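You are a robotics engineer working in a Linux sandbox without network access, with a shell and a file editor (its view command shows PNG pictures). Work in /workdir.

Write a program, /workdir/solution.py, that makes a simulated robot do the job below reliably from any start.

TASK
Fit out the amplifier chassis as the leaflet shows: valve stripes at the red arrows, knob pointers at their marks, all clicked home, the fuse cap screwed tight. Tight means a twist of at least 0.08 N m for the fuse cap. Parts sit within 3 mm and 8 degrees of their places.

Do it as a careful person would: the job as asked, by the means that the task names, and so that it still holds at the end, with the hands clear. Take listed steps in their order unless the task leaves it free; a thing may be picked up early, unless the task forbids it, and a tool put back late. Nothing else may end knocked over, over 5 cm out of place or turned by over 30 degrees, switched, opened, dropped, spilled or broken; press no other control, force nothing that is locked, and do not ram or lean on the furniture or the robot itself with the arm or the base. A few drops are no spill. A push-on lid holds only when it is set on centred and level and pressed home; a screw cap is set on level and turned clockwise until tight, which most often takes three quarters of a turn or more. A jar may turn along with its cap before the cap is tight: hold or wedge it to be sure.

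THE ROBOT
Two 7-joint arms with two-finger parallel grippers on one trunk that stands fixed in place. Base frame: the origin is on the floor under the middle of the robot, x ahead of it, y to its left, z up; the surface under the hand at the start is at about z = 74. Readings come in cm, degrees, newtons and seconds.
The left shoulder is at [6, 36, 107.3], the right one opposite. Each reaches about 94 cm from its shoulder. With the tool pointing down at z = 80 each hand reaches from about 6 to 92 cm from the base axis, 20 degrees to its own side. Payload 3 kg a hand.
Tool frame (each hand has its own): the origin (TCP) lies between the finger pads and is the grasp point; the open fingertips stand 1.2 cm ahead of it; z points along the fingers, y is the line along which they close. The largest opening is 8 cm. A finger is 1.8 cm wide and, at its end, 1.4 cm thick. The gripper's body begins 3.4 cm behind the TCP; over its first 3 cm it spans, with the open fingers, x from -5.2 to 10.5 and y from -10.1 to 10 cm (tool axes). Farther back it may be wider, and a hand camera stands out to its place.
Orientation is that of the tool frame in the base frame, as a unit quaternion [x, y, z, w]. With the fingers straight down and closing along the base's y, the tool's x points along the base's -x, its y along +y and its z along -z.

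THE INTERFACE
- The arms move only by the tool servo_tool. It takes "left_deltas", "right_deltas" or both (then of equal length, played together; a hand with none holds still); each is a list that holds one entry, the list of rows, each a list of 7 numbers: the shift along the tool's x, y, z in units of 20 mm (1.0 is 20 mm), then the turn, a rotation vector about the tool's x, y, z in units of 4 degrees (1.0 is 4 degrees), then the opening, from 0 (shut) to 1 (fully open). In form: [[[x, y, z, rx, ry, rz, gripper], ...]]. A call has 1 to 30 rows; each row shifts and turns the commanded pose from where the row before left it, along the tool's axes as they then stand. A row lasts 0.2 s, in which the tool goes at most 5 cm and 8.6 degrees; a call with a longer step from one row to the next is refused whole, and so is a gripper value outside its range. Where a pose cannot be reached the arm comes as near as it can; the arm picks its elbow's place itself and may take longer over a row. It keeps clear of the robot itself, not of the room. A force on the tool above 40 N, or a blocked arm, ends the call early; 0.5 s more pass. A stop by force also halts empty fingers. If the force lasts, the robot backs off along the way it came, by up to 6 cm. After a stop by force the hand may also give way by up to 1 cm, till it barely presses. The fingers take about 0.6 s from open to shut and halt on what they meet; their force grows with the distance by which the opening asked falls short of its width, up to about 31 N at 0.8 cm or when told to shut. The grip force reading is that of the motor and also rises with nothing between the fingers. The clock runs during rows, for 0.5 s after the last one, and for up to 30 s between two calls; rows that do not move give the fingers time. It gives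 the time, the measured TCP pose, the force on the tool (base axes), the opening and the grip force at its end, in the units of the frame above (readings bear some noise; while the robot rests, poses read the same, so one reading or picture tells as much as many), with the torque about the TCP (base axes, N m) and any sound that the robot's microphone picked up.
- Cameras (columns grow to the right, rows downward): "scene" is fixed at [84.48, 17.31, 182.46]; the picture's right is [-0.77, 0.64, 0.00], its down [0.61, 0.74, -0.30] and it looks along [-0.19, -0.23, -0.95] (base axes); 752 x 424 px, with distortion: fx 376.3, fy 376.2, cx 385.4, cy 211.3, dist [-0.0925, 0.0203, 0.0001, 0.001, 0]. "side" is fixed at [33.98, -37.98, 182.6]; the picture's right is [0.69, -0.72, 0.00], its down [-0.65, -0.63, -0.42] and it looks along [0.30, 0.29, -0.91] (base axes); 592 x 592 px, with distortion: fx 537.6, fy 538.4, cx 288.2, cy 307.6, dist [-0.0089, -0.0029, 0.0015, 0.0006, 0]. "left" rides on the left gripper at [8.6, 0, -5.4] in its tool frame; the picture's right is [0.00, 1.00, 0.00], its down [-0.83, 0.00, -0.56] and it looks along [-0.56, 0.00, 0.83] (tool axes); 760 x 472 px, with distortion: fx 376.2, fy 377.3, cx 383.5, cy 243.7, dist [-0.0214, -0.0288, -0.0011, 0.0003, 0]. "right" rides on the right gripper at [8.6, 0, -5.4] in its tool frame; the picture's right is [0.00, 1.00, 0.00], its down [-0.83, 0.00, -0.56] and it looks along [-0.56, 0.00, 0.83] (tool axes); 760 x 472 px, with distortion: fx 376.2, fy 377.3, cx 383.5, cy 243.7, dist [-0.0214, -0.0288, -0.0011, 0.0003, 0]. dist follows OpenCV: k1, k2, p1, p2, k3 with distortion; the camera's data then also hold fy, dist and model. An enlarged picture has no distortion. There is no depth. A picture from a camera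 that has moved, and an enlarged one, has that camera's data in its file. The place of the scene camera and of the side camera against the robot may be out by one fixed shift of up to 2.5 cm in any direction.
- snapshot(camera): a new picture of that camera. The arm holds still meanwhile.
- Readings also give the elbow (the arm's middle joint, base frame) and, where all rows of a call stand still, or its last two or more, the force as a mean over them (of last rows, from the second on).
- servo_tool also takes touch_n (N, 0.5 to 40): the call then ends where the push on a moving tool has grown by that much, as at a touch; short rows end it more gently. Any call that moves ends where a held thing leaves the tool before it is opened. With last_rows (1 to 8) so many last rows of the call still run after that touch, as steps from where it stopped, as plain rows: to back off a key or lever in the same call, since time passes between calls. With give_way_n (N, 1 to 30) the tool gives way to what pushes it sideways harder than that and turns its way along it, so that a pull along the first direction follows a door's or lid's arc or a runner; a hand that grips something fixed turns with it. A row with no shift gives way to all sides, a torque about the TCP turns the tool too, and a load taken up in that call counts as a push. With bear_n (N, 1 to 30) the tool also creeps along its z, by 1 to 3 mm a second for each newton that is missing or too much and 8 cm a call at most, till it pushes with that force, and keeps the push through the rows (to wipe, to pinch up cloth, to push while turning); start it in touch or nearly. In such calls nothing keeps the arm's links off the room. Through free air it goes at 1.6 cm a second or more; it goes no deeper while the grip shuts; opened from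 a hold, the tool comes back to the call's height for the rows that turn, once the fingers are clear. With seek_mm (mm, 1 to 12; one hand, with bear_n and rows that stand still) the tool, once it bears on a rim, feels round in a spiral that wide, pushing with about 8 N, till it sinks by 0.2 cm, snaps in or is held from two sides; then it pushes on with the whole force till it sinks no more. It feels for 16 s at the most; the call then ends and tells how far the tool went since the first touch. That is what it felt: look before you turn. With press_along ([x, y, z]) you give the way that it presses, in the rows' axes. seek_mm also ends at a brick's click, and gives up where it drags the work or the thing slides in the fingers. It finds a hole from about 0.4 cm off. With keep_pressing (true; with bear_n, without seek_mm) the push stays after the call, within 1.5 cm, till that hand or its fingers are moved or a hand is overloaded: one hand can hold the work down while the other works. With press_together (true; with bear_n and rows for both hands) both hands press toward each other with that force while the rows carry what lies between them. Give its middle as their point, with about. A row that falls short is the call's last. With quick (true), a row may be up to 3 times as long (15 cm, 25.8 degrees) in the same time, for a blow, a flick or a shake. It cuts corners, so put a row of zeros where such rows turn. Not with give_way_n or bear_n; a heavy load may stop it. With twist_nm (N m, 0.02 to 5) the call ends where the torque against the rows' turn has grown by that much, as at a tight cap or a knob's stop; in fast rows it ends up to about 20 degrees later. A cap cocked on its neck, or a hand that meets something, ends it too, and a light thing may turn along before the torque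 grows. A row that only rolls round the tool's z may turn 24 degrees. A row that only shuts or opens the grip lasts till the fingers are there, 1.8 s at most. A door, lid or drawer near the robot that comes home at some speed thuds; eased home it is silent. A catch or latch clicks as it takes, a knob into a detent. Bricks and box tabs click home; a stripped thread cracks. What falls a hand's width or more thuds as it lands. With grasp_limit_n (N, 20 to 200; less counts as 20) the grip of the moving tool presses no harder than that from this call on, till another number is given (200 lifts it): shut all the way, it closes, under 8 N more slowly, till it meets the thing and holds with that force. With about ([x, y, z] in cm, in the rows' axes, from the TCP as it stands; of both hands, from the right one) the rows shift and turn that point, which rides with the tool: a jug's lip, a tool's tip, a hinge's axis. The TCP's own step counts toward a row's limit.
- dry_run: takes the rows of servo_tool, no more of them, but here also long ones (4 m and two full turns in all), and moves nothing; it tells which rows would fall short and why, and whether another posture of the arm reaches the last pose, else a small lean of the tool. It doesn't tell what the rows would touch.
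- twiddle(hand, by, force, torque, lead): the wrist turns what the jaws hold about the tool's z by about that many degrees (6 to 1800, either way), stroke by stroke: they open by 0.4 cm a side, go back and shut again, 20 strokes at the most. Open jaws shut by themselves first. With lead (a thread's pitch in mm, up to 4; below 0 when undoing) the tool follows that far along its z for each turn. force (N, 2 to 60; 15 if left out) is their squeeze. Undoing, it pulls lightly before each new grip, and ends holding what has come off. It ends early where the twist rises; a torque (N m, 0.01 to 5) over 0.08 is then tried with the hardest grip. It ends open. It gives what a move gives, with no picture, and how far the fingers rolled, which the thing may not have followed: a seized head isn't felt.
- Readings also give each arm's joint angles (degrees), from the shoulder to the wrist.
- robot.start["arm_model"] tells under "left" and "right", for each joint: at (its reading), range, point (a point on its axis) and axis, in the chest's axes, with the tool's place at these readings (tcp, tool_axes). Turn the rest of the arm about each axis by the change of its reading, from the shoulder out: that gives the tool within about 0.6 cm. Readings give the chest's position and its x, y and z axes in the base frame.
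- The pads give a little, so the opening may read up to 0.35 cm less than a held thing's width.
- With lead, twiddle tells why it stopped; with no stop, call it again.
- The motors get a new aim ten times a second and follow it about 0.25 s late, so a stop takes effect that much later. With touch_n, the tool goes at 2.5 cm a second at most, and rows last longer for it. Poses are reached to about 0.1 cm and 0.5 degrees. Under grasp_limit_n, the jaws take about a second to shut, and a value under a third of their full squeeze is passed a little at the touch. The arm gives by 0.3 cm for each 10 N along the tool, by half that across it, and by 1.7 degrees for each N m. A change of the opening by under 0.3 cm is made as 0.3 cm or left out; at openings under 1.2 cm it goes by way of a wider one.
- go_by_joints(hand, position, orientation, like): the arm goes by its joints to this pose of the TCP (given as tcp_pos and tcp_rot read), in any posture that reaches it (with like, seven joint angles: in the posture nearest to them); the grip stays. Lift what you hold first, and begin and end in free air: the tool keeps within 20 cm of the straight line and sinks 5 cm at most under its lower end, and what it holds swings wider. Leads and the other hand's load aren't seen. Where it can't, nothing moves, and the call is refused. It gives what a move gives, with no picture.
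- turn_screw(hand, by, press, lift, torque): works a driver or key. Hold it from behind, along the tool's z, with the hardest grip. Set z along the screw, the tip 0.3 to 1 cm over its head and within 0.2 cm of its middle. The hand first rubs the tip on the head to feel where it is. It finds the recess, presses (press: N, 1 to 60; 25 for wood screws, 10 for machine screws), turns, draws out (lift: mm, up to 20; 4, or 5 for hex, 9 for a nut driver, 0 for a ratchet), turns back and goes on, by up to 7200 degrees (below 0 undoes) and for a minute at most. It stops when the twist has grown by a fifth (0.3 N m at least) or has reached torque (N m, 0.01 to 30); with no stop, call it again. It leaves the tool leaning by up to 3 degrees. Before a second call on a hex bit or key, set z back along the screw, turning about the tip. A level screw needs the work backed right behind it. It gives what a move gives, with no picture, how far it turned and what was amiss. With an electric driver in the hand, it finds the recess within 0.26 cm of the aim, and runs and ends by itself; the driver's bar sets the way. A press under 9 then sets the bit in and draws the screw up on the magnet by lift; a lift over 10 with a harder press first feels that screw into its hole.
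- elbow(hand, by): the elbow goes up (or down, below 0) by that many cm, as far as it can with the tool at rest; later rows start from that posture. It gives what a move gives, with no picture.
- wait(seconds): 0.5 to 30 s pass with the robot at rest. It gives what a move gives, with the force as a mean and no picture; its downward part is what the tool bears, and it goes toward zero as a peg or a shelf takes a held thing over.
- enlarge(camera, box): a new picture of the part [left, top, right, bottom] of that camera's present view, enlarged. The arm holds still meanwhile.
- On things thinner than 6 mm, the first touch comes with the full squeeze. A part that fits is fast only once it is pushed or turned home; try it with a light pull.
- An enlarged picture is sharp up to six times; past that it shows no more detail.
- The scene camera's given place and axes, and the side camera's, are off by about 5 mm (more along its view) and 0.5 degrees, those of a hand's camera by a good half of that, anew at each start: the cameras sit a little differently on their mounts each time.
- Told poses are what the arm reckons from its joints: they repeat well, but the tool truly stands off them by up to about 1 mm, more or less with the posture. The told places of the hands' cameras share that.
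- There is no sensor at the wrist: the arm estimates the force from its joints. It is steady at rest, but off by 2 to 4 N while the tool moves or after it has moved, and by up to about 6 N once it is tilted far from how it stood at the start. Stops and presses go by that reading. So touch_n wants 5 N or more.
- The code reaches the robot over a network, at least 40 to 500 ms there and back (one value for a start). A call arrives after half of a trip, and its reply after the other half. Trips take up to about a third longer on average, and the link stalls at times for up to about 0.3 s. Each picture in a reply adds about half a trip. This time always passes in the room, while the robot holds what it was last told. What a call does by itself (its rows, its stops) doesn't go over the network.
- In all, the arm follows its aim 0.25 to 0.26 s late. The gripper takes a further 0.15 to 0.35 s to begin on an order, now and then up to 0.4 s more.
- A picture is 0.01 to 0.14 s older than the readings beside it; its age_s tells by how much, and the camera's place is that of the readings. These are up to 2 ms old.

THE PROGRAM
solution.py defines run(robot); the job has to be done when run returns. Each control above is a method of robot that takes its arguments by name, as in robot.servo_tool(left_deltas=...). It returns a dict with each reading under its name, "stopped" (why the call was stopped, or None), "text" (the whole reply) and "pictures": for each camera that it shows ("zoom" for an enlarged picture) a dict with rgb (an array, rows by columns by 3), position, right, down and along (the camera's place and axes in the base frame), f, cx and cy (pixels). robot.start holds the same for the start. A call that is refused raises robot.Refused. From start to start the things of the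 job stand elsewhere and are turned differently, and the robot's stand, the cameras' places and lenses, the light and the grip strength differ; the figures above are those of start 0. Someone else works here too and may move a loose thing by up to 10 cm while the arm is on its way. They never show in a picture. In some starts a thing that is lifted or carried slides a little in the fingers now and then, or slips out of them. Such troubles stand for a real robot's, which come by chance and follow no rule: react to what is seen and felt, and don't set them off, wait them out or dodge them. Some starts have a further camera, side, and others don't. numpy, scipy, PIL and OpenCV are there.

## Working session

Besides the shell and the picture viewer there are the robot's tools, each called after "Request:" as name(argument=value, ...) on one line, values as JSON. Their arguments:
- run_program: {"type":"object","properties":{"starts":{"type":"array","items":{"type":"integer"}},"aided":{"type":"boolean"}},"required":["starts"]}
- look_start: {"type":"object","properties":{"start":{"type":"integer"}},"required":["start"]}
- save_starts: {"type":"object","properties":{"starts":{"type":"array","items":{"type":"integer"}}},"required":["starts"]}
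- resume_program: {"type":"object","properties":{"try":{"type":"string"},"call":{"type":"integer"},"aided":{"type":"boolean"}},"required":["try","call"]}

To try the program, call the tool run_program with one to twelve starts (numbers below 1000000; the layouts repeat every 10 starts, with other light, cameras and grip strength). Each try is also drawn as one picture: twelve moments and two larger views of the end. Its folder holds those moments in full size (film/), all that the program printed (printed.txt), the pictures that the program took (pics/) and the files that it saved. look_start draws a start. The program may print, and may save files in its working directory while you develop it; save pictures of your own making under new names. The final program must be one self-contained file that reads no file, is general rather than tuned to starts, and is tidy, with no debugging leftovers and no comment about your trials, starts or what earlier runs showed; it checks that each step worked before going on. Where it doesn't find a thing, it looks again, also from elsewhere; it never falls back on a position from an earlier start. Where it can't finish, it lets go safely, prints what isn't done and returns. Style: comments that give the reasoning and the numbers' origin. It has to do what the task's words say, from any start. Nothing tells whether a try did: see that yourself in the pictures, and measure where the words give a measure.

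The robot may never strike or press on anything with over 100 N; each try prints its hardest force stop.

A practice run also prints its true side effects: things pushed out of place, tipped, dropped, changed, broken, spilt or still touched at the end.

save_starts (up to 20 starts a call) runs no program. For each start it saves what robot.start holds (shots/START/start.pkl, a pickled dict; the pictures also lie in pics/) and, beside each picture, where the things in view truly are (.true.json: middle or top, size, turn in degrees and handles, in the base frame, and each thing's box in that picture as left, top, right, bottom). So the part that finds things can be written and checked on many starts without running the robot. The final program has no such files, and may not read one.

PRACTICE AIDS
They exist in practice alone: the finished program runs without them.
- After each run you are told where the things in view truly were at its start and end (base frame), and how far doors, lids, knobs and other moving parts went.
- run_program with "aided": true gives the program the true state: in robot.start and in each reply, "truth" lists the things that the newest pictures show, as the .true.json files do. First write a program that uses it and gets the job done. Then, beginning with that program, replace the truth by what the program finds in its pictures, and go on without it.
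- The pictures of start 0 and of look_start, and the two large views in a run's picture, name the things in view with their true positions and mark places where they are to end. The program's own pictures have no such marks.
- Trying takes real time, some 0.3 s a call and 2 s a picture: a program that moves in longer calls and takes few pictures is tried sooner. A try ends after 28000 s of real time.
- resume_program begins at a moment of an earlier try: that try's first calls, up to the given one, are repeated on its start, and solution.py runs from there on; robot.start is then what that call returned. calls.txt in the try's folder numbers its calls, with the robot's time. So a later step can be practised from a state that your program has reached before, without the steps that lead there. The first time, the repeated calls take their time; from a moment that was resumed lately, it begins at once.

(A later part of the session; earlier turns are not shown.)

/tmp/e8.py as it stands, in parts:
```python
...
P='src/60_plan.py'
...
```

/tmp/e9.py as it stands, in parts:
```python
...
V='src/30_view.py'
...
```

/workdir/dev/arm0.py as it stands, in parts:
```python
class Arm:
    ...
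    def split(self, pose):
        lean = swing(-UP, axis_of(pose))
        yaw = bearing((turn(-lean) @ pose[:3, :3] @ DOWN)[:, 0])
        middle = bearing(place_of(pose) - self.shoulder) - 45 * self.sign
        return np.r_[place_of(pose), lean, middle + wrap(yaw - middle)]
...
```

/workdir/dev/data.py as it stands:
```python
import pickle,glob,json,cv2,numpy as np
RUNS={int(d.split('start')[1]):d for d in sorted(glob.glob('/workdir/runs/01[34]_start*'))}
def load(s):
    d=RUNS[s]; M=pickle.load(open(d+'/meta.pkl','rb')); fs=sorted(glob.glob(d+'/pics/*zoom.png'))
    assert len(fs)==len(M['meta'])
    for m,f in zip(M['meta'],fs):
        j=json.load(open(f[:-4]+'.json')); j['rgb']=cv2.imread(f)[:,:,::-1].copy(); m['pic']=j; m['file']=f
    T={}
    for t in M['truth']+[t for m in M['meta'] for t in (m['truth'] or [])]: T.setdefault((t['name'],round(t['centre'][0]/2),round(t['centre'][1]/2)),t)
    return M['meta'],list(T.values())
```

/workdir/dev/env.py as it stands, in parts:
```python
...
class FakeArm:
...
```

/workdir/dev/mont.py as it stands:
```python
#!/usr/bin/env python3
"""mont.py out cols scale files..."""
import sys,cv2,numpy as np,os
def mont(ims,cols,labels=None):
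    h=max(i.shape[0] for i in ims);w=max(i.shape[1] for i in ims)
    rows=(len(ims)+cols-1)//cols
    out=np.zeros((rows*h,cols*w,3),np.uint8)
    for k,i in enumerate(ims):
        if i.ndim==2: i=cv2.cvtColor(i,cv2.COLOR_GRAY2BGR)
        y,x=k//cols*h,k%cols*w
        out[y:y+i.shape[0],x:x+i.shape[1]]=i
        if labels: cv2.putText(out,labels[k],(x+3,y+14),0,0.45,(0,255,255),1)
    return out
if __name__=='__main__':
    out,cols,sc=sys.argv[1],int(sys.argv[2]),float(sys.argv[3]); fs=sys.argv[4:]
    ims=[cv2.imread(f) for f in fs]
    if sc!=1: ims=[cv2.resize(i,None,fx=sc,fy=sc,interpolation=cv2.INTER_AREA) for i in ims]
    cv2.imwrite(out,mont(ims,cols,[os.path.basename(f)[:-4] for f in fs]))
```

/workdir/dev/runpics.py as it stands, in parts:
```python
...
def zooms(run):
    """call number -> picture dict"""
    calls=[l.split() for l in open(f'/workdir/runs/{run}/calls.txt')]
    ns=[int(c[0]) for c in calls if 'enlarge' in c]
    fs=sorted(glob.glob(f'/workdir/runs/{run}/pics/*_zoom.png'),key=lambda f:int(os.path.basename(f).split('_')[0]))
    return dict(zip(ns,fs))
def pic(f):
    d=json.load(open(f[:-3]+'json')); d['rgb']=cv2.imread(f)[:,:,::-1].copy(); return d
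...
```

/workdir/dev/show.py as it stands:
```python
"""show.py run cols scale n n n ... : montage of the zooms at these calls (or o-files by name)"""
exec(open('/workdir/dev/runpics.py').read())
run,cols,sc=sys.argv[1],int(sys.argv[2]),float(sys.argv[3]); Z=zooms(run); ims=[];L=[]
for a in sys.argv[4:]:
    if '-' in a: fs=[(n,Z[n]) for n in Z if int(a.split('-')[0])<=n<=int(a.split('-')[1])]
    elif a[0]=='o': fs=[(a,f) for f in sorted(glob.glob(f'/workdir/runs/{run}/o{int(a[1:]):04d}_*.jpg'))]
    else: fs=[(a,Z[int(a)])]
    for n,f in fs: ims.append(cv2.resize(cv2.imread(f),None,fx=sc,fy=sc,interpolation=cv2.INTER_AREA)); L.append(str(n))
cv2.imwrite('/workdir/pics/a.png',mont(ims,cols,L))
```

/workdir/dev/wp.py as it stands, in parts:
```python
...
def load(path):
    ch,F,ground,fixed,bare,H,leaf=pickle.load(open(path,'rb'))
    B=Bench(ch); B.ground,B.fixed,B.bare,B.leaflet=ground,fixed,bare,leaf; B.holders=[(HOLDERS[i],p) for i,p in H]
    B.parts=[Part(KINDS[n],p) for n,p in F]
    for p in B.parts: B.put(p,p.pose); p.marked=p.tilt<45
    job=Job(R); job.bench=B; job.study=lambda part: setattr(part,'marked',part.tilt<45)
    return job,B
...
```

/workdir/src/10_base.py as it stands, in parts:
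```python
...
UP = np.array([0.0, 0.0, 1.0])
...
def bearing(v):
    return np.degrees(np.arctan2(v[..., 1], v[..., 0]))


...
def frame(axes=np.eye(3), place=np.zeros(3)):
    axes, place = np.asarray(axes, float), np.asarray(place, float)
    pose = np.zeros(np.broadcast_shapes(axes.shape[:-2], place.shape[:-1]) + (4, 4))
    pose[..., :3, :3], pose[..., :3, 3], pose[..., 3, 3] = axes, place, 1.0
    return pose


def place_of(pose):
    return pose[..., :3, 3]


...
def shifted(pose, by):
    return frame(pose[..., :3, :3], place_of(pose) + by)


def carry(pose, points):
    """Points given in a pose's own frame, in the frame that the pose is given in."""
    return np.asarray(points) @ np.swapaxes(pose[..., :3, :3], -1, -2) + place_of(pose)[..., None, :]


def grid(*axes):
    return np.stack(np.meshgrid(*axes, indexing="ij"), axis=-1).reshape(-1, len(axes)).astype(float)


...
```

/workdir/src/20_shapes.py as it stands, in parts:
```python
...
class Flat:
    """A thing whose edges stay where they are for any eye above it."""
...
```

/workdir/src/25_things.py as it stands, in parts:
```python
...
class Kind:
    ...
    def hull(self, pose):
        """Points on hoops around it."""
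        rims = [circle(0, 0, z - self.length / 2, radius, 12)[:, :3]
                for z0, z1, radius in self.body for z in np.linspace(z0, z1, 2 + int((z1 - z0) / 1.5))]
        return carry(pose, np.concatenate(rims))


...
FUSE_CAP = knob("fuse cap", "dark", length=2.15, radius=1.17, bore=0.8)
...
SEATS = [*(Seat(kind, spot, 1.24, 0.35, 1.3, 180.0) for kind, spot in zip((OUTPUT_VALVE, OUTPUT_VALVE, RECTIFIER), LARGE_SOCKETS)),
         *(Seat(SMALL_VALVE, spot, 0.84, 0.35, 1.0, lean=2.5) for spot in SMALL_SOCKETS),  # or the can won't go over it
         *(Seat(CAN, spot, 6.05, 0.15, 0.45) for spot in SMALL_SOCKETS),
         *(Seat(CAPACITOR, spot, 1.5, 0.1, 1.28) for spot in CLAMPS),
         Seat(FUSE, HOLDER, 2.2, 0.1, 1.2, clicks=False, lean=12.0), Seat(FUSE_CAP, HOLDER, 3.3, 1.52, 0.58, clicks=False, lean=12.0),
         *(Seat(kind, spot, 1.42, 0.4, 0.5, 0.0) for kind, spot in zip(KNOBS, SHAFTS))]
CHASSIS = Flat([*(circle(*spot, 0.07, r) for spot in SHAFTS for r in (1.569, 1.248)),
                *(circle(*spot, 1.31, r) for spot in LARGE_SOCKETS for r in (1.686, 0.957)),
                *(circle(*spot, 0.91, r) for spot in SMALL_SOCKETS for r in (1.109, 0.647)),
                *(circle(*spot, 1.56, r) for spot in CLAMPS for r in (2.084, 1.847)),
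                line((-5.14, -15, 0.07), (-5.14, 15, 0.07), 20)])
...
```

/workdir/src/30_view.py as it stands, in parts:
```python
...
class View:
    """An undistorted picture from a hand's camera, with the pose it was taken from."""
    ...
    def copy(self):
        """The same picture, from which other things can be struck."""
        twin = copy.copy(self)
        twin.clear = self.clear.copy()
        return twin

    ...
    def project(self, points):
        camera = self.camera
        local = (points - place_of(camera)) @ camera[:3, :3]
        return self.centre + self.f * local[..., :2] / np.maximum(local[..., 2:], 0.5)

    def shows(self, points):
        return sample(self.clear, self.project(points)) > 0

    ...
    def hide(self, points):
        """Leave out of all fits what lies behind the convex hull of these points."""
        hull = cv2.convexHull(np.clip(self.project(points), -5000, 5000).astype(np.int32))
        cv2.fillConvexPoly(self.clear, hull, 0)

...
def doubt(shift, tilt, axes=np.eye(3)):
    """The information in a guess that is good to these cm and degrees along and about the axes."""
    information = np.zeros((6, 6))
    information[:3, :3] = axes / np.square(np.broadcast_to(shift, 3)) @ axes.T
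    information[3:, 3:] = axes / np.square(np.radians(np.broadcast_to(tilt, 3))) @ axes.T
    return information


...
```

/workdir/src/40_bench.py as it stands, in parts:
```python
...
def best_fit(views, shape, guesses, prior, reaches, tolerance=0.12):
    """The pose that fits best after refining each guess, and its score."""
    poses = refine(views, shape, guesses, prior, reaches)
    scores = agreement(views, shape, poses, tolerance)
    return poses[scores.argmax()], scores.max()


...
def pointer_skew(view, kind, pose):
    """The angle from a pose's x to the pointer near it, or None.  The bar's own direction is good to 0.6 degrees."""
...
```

View /workdir/pics/end.png

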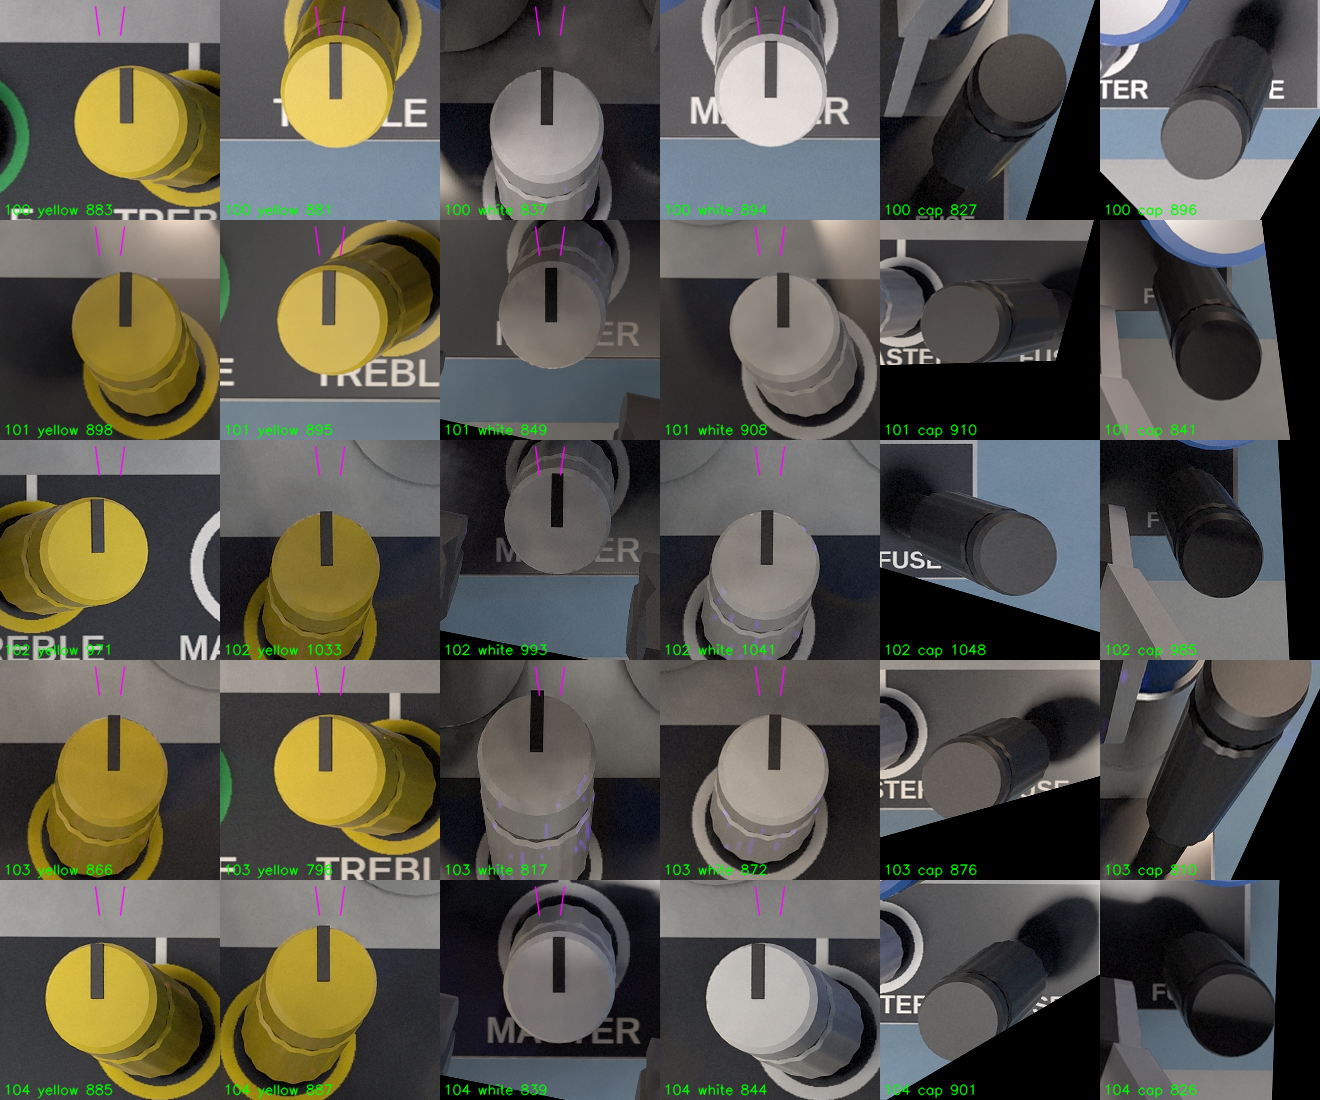

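```bash
cd /workdir && cat src/25_things.py | sed -n 1,156p; cat runs/034_start100/pics/883_zoom.json; cat dev/runpics.py
```

```text
# ---------------------------------------------------------------------------------------------
# The things of the job.  Their sizes were measured in close pictures from the hands' cameras.
# ---------------------------------------------------------------------------------------------

@dataclass(eq=False)
class Kind:
    name: str
    shape: Turned
    body: tuple              # (from, to, radius) of the stretches of its hull, from the foot up
    stations: tuple          # heights on its axis at which the fingers may take it
    sunk: float = 0.0        # how deep its foot lies under the top of the holder that it comes in
    mark: str = ""           # "stripe" or "pointer"; that lies on the +x side of the part's frame
    ink: int = 1             # 1 for a light mark, -1 for a dark one
    stands: bool = True      # whether it can stand on its foot
    topsy: bool = False      # and on its head

    @property
    def length(self):
        return self.shape.length

    @property
    def radius(self):
        return max(radius for _, _, radius in self.body)

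    @cached_property
    def skin(self):
        """Points all over its hull, closer together than the cells of a height map."""
        hoops = [(z, radius) for z0, z1, radius in self.body for z in np.linspace(z0, z1, 2 + int((z1 - z0) / 0.12))]
        hoops += [(z, r) for z0, z1, radius in self.body for z in (z0, z1) for r in np.arange(0.0, radius, 0.12)]
        return np.concatenate([circle(0, 0, z - self.length / 2, radius, 80)[:, :3] for z, radius in hoops])

    def foot(self, pose):
        return place_of(pose) - self.length / 2 * axis_of(pose)

    def hull(self, pose):
        """Points on hoops around it."""
        rims = [circle(0, 0, z - self.length / 2, radius, 12)[:, :3]
                for z0, z1, radius in self.body for z in np.linspace(z0, z1, 2 + int((z1 - z0) / 1.5))]
        return carry(pose, np.concatenate(rims))


def large_valve(name, length, colour):
    low, high = 3.1 + np.multiply([0.197, 0.745], length - 3.1)  # the mica discs at the ends of its anode
    dome = length - 0.58
    shape = Turned(length, solids=[(1.21, 3.09, 1.58), (low, high, 0.86)], glass=[(3.14, dome, 1.36)], dome=(dome, 1.36),
                   rings=[(1.21, 1.58), (3.09, 1.58), (3.14, 1.36), (low, 1.25), (high, 1.25), (dome, 1.36)],
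                   paint=[(colour, 1.21, 3.09, 1.58)])
    return Kind(name, shape, ((0.0, 1.2, 1.0), (1.2, 3.1, 1.58), (3.1, length, 1.38)),
                stations=(length - 1.5, length - 2.5, length / 2, 2.1), sunk=1.15, mark="stripe")


def knob(name, colour, length=1.8, radius=1.13, bore=0.35, **more):
    shape = Turned(length, solids=[(0.0, length - 0.45, radius), (length - 0.45, length - 0.03, radius - 0.04)],
                   rings=[(0.0, bore), (0.0, radius), (length - 0.45, radius), (length - 0.03, radius - 0.04)],
                   paint=[(colour, length, length, 0.7), (colour.replace("cream", "grey"), 0.0, length - 0.2, radius)])
    return Kind(name, shape, ((0.0, length, radius),), stations=(length - 0.7, length - 0.3), topsy=True, **more)


OUTPUT_VALVE = large_valve("output valve", 9.3, "dark")
RECTIFIER = large_valve("rectifier valve", 7.7, "orange")
SMALL_VALVE = Kind("small valve",
                   Turned(5.7, solids=[(1.75, 4.46, 0.62)], glass=[(0.7, 5.3, 0.96)], dome=(5.3, 0.96),
                          rings=[(1.75, 0.9), (4.46, 0.9), (5.3, 0.96)], paint=[("mirror", 1.9, 4.3, 0.62)]),
                   ((0.0, 0.7, 0.6), (0.7, 5.7, 0.98)), stations=(4.5, 3.7, 2.9), sunk=0.7)
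CAN = Kind("screening can",
           Turned(6.5, solids=[(0.0, 6.5, 1.38)], paint=[("mirror", 0.5, 6.0, 1.38), ("mirror", 6.5, 6.5, 0.95)],
                  rings=[(0.0, 1.38), (0.0, 1.17), (6.17, 1.38), (6.5, 1.37), (6.5, 0.49)]),
           ((0.0, 6.5, 1.39),), stations=(5.3, 4.3, 3.3), topsy=True)
CAPACITOR = Kind("filter capacitor",
                 Turned(5.8, solids=[(0.06, 5.55, 1.74)], sinks=True, paint=[("blue", 0.3, 4.4, 1.74), ("yellow", 4.8, 5.0, 1.74)],
                        rings=[(0.06, 1.74), (4.64, 1.74), (5.15, 1.74), (5.55, 1.74), (5.8, 1.35)]),
                 ((0.0, 5.8, 1.75),), stations=(4.6, 3.8, 2.9), topsy=True)
FUSE = Kind("fuse",
            Turned(3.2, solids=[(0.0, 0.5, 0.3), (2.7, 3.2, 0.3)], glass=[(0.5, 2.7, 0.28)], sinks=True,
                   rings=[(z, 0.3) for z in (0.0, 0.5, 2.7, 3.2)], paint=[("mirror", 0.0, 0.5, 0.3), ("mirror", 2.7, 3.2, 0.3)]),
            ((0.0, 3.2, 0.3),), stations=(3.0,), sunk=1.2, stands=False)
FUSE_CAP = knob("fuse cap", "dark", length=2.15, radius=1.17, bore=0.8)
KNOBS = [knob(f"{name} knob", colour, mark="pointer", ink=ink) for name, colour, ink in
         [("red", "red", 1), ("blue", "blue", 1), ("green", "green", 1), ("yellow", "yellow", -1), ("white", "cream", -1)]]


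@dataclass(eq=False)
class Seat:
    kind: Kind
    spot: tuple              # on the chassis' top, in the chassis' frame
    mouth: float             # height over the top at which the part's foot first meets something
    depth: float             # height of its foot over the top when it is home
    entered: float           # a light push leaves it under this height over its home only if it is past all rims
    facing: float = None     # where its mark has to point, from the chassis' x
    clicks: bool = True
    lean: float = 5.5        # how far it may lean there

    def pose(self, chassis, foot=None, spin=None):
        """The part's pose when home, or with its foot at another height or with another spin."""
        height = (self.depth if foot is None else foot) + self.kind.length / 2
        return chassis @ frame(yawed((self.facing or 0.0) if spin is None else spin), [*self.spot, height])


# The chassis' frame is at the middle of its top, with x from the knobs to the large valves.
LARGE_SOCKETS = [(5.6, 12.5), (5.6, 6.0), (5.6, -0.5)]
SMALL_SOCKETS = [(-1.8, 12.5), (-1.8, 6.5), (-1.8, 0.5)]
CLAMPS = [(-1.8, -5.8), (-1.8, -12.4)]
SHAFTS = [(-7.3, 13.0 - 5.3 * k) for k in range(5)]
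HOLDER = (-7.6, -13.5)
FITTINGS = [(LARGE_SOCKETS, 1.75, 1.25), (SMALL_SOCKETS, 1.15, 0.85), (CLAMPS, 2.15, 1.5), (SHAFTS, 0.5, 1.45),
            ([HOLDER], 0.8, 2.2)]  # with their radii and heights
TRANSFORMER = ((2.8, 10.0), (-15.0, -6.5), (0.0, 6.1))

# The leaflet's steps, in its order.  Stripes face the arrows in front of the sockets; the knobs'
# marks lie behind them.  The heights were felt with the parts; a valve's pins bind as high up as
# its socket's rim, so that only the firm push tells whether they have entered.
SEATS = [*(Seat(kind, spot, 1.24, 0.35, 1.3, 180.0) for kind, spot in zip((OUTPUT_VALVE, OUTPUT_VALVE, RECTIFIER), LARGE_SOCKETS)),
         *(Seat(SMALL_VALVE, spot, 0.84, 0.35, 1.0, lean=2.5) for spot in SMALL_SOCKETS),  # or the can won't go over it
         *(Seat(CAN, spot, 6.05, 0.15, 0.45) for spot in SMALL_SOCKETS),
         *(Seat(CAPACITOR, spot, 1.5, 0.1, 1.28) for spot in CLAMPS),
         Seat(FUSE, HOLDER, 2.2, 0.1, 1.2, clicks=False, lean=12.0), Seat(FUSE_CAP, HOLDER, 3.3, 1.52, 0.58, clicks=False, lean=12.0),
         *(Seat(kind, spot, 1.42, 0.4, 0.5, 0.0) for kind, spot in zip(KNOBS, SHAFTS))]

CHASSIS = Flat([*(circle(*spot, 0.07, r) for spot in SHAFTS for r in (1.569, 1.248)),
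                *(circle(*spot, 1.31, r) for spot in LARGE_SOCKETS for r in (1.686, 0.957)),
                *(circle(*spot, 0.91, r) for spot in SMALL_SOCKETS for r in (1.109, 0.647)),
                *(circle(*spot, 1.56, r) for spot in CLAMPS for r in (2.084, 1.847)),
                line((-5.14, -15, 0.07), (-5.14, 15, 0.07), 20)])
CHASSIS_OUTLINE = Flat([rectangle((-10, 10), (-16, 16), 0.0), line((-5.14, -15, 0), (-5.14, 15, 0), 30),
                        *(circle(*spot, 0.0, 1.4, 8) for spot in SHAFTS),
                        *(circle(*spot, 1.24, 0.96, 8) for spot in LARGE_SOCKETS),
                        *(circle(*spot, 1.49, 1.85, 12) for spot in CLAMPS)])
CHASSIS_HEIGHT, MAT_HEIGHT = 4.5, 0.8


@dataclass(eq=False)
class Holder:
    """A wooden block with holes, in which parts come.  Its frame is at the middle of its top."""
    width: float
    length: float
    height: float
    holes: tuple
    bore: float
    takes: tuple

    @cached_property
    def shape(self):
        x, y = self.width / 2, self.length / 2
        spots = grid([0.5 - x, x - 0.5], np.linspace(0.5 - y, y - 0.5, 8), [0.0])
        return Flat([rectangle((-x, x), (-y, y), 0.0, 0.5)], [("wood", spots)])


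HOLDERS = [Holder(5.4, 21.0, 1.4, (-7.0, 0.0, 7.0), 1.1, (OUTPUT_VALVE, RECTIFIER)),
           Holder(5.0, 21.0, 1.2, (-7.0, 0.0, 7.0), 0.7, (SMALL_VALVE,)),
           Holder(3.6, 3.6, 1.2, (0.0,), 0.4, (FUSE,))]

# An A3 sheet that leans back by 30 degrees; its frame is on the table under the middle of its foot.
LEAFLET_CORNERS = np.array([(0.0, -21.0, 1.0), (0.0, 21.0, 1.0), (14.85, 21.0, 26.7), (14.85, -21.0, 26.7)])
LEAFLET = Flat([line(a, b, 30) for a, b in zip(LEAFLET_CORNERS, np.roll(LEAFLET_CORNERS, 1, 0))])
{"position": [56.26, -15.15, 96.74], "right": [-0.9669, 0.255, -0.0011], "down": [0.1621, 0.6182, 0.7692], "along": [0.1968, 0.7436, -0.639], "f": 1487.3, "cx": 378.2, "cy": 617.0, "age_s": 0.071}exec(open("/workdir/dev/env.py").read())
import json,re
def zooms(run):
    """call number -> picture dict"""
    calls=[l.split() for l in open(f'/workdir/runs/{run}/calls.txt')]
    ns=[int(c[0]) for c in calls if 'enlarge' in c]
    fs=sorted(glob.glob(f'/workdir/runs/{run}/pics/*_zoom.png'),key=lambda f:int(os.path.basename(f).split('_')[0]))
    return dict(zip(ns,fs))
def pic(f):
    d=json.load(open(f[:-3]+'json')); d['rgb']=cv2.imread(f)[:,:,::-1].copy(); return d
import pickle
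def run_arms(run):
    A={}
    for f in sorted(glob.glob(f'/workdir/runs/{run}/k*.pkl')):
        d=pickle.load(open(f,'rb'))
        if d['side'] not in A: a=A[d['side']]=FakeArm(d['side']); a.mount,a.white,a.load=d['mount'],d['white'],None; a.lens=np.linalg.inv(d['tool'])@d['told']
    return A
def run_view(run,n,target,cache={}):
    if run not in cache: cache[run]=zooms(run),run_arms(run),{int(l.split()[0]):l for l in open(f'/workdir/runs/{run}/calls.txt')}
    Z,A,C=cache[run]; arm=A['left' if 'left' in C[n] else 'right']; v=View(pic(Z[n]),arm,np.asarray(target,float)); return v
def kept(run,name='held'):
    Z=zooms(run)
    for f in sorted(glob.glob(f'/workdir/runs/{run}/k*_{name}.pkl')):
        d=pickle.load(open(f,'rb')); a=FakeArm(d['side']); a.mount,a.white,a.tool,a.load=d['mount'],d['white'],d['tool'],None
        v=View(pic(Z[d['n']]),a,place_of(d['guess']))
        for finger in np.split(fingers(d['opening'] + 0.1), 2): v.hide(carry(v.tool, finger * [1.15, 1.0, 1.0] + 0.1 * UP))
        yield d,v,{q.kind.name:q.kind for q in SEATS}[d['kind']]
```

```bash
cd /workdir && cat dev/env.py; cat > dev/endmeasure.py <<'E'
"""endmeasure.py run:x0:y0:x1:y1 ... : knobs' and cap's poses from the last pictures, with cameras calibrated on the true chassis"""
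exec(open('/workdir/dev/runpics.py').read())
for a in sys.argv[1:]:
    run,*xy=a.split(':'); xy=list(map(float,xy)); xy=xy*(2 if len(xy)==2 else 1)
    Z=zooms(run); ns=sorted(Z)
    arms={s:FakeArm(s) for s in ('left','right')}
    for x in arms.values(): x.mount=np.eye(4); x.white=np.ones(3); x.load=None
    lens=frame(np.transpose([[0,1,0],[-0.83,0,-0.56],[-0.56,0,0.83]]),[8.6,0,-5.4])
    def view(n,target,side):
        p=pic(Z[n]); told=frame(np.transpose([p[k] for k in ('right','down','along')]),p['position'])
        arms[side].tool=told@np.linalg.inv(lens); return View(p,arms[side],np.asarray(target,float))
    ch0=frame(place=[xy[0],xy[1],79.3]); ch=frame(place=[xy[2],xy[3],79.3])
    out=[]
    for seat in SEATS[12:]:
        pose=seat.pose(ch); P=place_of(pose); V=[]
        for n in ns[-26:] if seat.kind is not FUSE_CAP else ns[-14:]:
            v=view(n,P,'left'); u=v.project(P[None])[0]
            if (np.hypot(*(u-[380,236]))<70) if seat.kind is not FUSE_CAP else (60<u[0]<700 and 60<u[1]<410): V.append(v)
        res=[]
        for v in V:   # each picture on its own: the part against the chassis' rings around it
            w=v.copy()
            for s in SEATS: w.hide(s.kind.hull(s.pose(ch)))
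            wire=CHASSIS.wire[w.shows(carry(ch,CHASSIS.wire[:,:3]))&(CHASSIS.wire[:,2]<0.2)]
            if len(wire)<20: continue
            mid=wire[:,:3].mean(0); starts=shifted(ch@frame(place=mid),grid(*[np.linspace(-0.75,0.75,9)]*2,[0.0]))
            c,sc=best_fit([w],Flat([wire-[*mid,0,0,0]]),starts,doubt((0.3,0.3,0.01),(0.002,0.002,0.5)),(0.2,0.15,0.12,0.1),0.08); c=c@frame(place=-mid)
            g=shifted(seat.pose(c),np.outer(np.linspace(-0.6,1.4,11),UP))
            q,s2=best_fit([v],seat.kind.shape,g,doubt((0.02,0.02,0.5),0.3),(0.2,0.12,0.08),0.08)
            e=np.linalg.inv(seat.pose(c))@q
            sk=pointer_skew(v,seat.kind,q) if seat.kind.mark else None
            if sc>0.5: res.append(f'dz {e[2,3]:+.2f}'+(f' {sk+bearing(e[:3,0]):+.0f}deg' if sk is not None else '')+f' ({s2:.2f})')
        out.append(f'   {seat.kind.name}: '+'; '.join(res))
    print(run); print('\n'.join(out))
E
export OMP_NUM_THREADS=1; python3 dev/endmeasure.py 034_start100:66.5:-1 034_start101:66.4:-11 034_start102:71.5:-1 034_start103:76.5:-1 034_start104:76.5:-11
```

```text
import sys,glob,time; sys.path.insert(0,'/workdir/dev')
from data import load,RUNS
from mont import mont
for f in sorted(glob.glob('/workdir/src/[0-9]*.py')): exec(compile(open(f).read(),f,'exec'))
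class FakeArm:
    def __init__(s,side): s.side=side; s.mount=np.eye(4); s.white=np.ones(3); s.tool=None
def views_of(s):
    M,T=load(s); arms={k:FakeArm(k) for k in('left','right')}; V=[]
    for m in M:
        v=View(m['pic'],arms[m['side']],m['target']); v.tag=m['tag']; v.tool=m['tool']; v.file=m['file']; v.target=m['target']
        for sg in(-1,1): v.hide(carry(m['tool'],np.r_[corners((-1.1,1.1),(sg*3.9,sg*5.6),(1.35,-1)),corners((-1.3,1.3),(sg*3.9,sg*7),(-3.5,-2))]))
        V.append(v)
    return V,T,arms
def draw(v,items,gain=1.0):
    im=np.ascontiguousarray((255*np.clip(v.rgb[:,:,::-1]*gain/255.,0,1)**0.8).astype(np.uint8))
    for shape,pose,*c in items:
        X,T,w=v.outline(shape,pose[None])
        for u in v.project(X[0][w[0]>0]):
            if abs(u).max()<3000: cv2.circle(im,(int(u[0]*16),int(u[1]*16)),20,c[0] if c else (0,255,0),-1,cv2.LINE_AA,4)
    return im
def crop(v,im,X,cm,size=260):
    u=v.project(np.array([X]))[0]; h=cm*v.f/norm(X-place_of(v.camera))/2; k=size/(2*h)
    return cv2.warpAffine(im,np.array([[k,0,-(u[0]-h)*k],[0,k,-(u[1]-h)*k]]),(size,size),flags=cv2.INTER_AREA if k<1 else cv2.INTER_CUBIC)
import os; DEBUG=os.environ.get('DEBUG')
034_start100
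   fuse cap: 
   red knob: 
   blue knob: dz +0.03 -1deg (0.93); dz -0.26 (0.94)
   green knob: dz -0.11 -0deg (0.94); dz +0.03 +0deg (0.89)
   yellow knob: dz +0.18 +0deg (0.98); dz -0.09 +1deg (0.97)
   white knob: dz +0.02 -1deg (0.92); dz +0.16 -1deg (0.91)
034_start101
   fuse cap: dz +0.04 (0.50)
   red knob: 
   blue knob: dz +0.13 -1deg (0.98); dz -0.03 +0deg (0.93)
   green knob: dz -0.09 -0deg (0.97); dz +0.08 -0deg (0.98)
   yellow knob: dz -0.03 -1deg (0.99); dz -0.08 -1deg (0.98)
   white knob: dz -0.05 -0deg (0.95); dz -0.07 +0deg (0.84)
034_start102
   fuse cap: 
   red knob: dz -0.07 +1deg (0.95); dz -0.16 +0deg (0.95)
   blue knob: dz -0.08 -0deg (0.76); dz -0.25 -1deg (0.94)
   green knob: dz -0.13 +0deg (0.91); dz -0.08 (0.96)
   yellow knob: dz -0.13 +1deg (0.95); dz -0.05 +1deg (0.95)
   white knob: dz -0.13 -0deg (0.78); dz -0.18 -1deg (0.92)
034_start103
   fuse cap: dz +0.00 (0.68)
   red knob: dz +0.10 +0deg (0.91)
   blue knob: dz +0.11 -0deg (0.92); dz +0.13 -0deg (0.95)
   green knob: dz +0.01 -0deg (0.93); dz -0.04 +0deg (0.87)
   yellow knob: dz -0.07 -0deg (0.98); dz -0.01 -0deg (0.95)
   white knob: dz -0.25 -1deg (0.88); dz -0.06 -1deg (0.95)
034_start104
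   fuse cap: dz +0.11 (0.58)
   red knob: 
   blue knob: dz +0.01 -0deg (0.94); dz +0.06 -0deg (0.96)
   green knob: dz -0.04 +4deg (0.95); dz +0.02 +4deg (0.91)
   yellow knob: dz -0.07 -0deg (0.96); dz -0.01 +1deg (0.97)
   white knob: dz -0.03 -0deg (0.84); dz -0.19 -0deg (0.88)
```

```bash
cd /workdir && cat > dev/timeline.py <<'E'
"""timeline.py run a b : where each zoom between these calls aims (hit on z=77) and how wide it is"""
exec(open('/workdir/dev/runpics.py').read())
run=sys.argv[1]; Z=zooms(run); T={int(l.split()[0]):l.split()[1] for l in open(f'/workdir/runs/{run}/calls.txt')}
for n in Z:
    if int(sys.argv[2])<=n<=int(sys.argv[3]):
        c=json.load(open(Z[n][:-3]+'json')); R=np.array([c['right'],c['down'],c['along']]); d=np.array([(380-c['cx'])/c['f'],(236-c['cy'])/c['f'],1])@R
        p=np.array(c['position']); t=(77-p[2])/d[2]; print(f"{n}@{float(T[n]):.0f}:({(p+t*d)[0]:.0f},{(p+t*d)[1]:.0f})w{760*t/c['f']:.0f}",end=' ')
print()
E
python3 dev/timeline.py 034_start102 280 640
```

```text
282@784:(82,-38)w15 286@798:(82,-37)w15 288@805:(81,-38)w14 294@820:(65,14)w41 310@878:(67,13)w18 312@885:(73,14)w20 314@892:(75,-30)w14 316@897:(76,-30)w14 318@908:(76,-30)w12 324@921:(53,-3)w13 329@935:(51,-1)w13 331@940:(52,-0)w13 333@950:(50,-0)w11 339@964:(41,-10)w25 344@977:(44,-11)w15 346@983:(44,-11)w15 350@1000:(44,-11)w13 356@1012:(62,-1)w43 364@1037:(67,3)w19 366@1044:(73,4)w20 368@1048:(67,-10)w18 371@1057:(63,-11)w18 376@1076:(64,-8)w17 378@1081:(63,-10)w17 380@1088:(65,-9)w48 382@1093:(65,-10)w47 384@1096:(67,-9)w48 386@1101:(66,-11)w48 388@1108:(58,-9)w14 391@1117:(59,-10)w14 395@1134:(60,-7)w13 399@1149:(59,-10)w41 401@1154:(58,-9)w42 403@1158:(57,-9)w41 405@1162:(58,-8)w41 410@1178:(57,6)w13 412@1185:(59,4)w13 416@1201:(59,7)w13 419@1211:(58,5)w14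 421@1215:(57,5)w41 423@1220:(58,5)w42 425@1224:(57,6)w41 427@1229:(58,6)w42 429@1235:(70,22)w14 431@1240:(70,21)w14 433@1247:(69,21)w14 435@1254:(69,21)w43 437@1259:(69,21)w43 439@1262:(69,21)w43 441@1267:(69,22)w43 443@1280:(50,8)w35 445@1284:(50,25)w35 447@1288:(50,42)w35 449@1292:(67,42)w35 451@1296:(67,26)w35 453@1300:(84,25)w35 455@1304:(84,42)w35 457@1308:(84,43)w35 459@1312:(84,27)w35 461@1316:(67,27)w35 463@1320:(67,43)w35 465@1324:(50,43)w35 467@1328:(50,27)w35 469@1333:(50,9)w35 471@1337:(83,6)w121 474@1349:(50,-11)w35 476@1353:(50,-29)w35 478@1357:(50,-46)w35 480@1361:(67,-46)w35 482@1365:(67,-29)w35 484@1369:(84,-29)w35 486@1373:(84,-46)w35 488@1378:(84,-45)w35 490@1382:(84,-28)w35 492@1386:(67,-28)w35 494@1390:(67,-44)w35 496@1394:(50,-44)w35 498@1398:(50,-28)w35 500@1402:(50,-10)w35 502@1406:(84,-11)w121 504@1432:(85,-28)w14 506@1439:(85,-29)w14 508@1453:(84,-28)w11 514@1464:(73,-30)w16 519@1479:(76,-31)w14 521@1484:(77,-31)w14 523@1493:(76,-32)w10 530@1512:(76,-27)w23 535@1528:(77,-31)w16 537@1535:(76,-30)w15 539@1542:(76,-30)w14 545@1556:(78,6)w42 555@1583:(73,2)w19 557@1589:(68,2)w19 559@1594:(53,-21)w13 561@1601:(52,-23)w12 565@1626:(52,-21)w11 567@1632:(53,-20)w13 574@1656:(52,-23)w12 576@1663:(53,-21)w13 578@1670:(52,-23)w40 580@1675:(52,-21)w41 582@1678:(51,-22)w40 584@1683:(51,-20)w40 587@1694:(49,-14)w13 589@1700:(51,-13)w12 591@1708:(50,-15)w9 597@1722:(51,-8)w22 602@1737:(50,-5)w14 604@1743:(50,-5)w14 606@1748:(50,-5)w12 613@1764:(76,-3)w34 620@1780:(74,-4)w18 622@1788:(67,-5)w18 624@1792:(67,-21)w13 627@1803:(66,-21)w13 629@1817:(67,-21)w12 635@1831:(61,-31)w17 640@1846:(64,-32)w14 
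```

```bash
cd /workdir && python3 dev/show.py 034_start102 5 0.36 368 371 376 378 380 382 388 391 395 399 401 403 410 412 416 419 421 423 425 427 429 431 433 435 437
```

```text
(no output)
```

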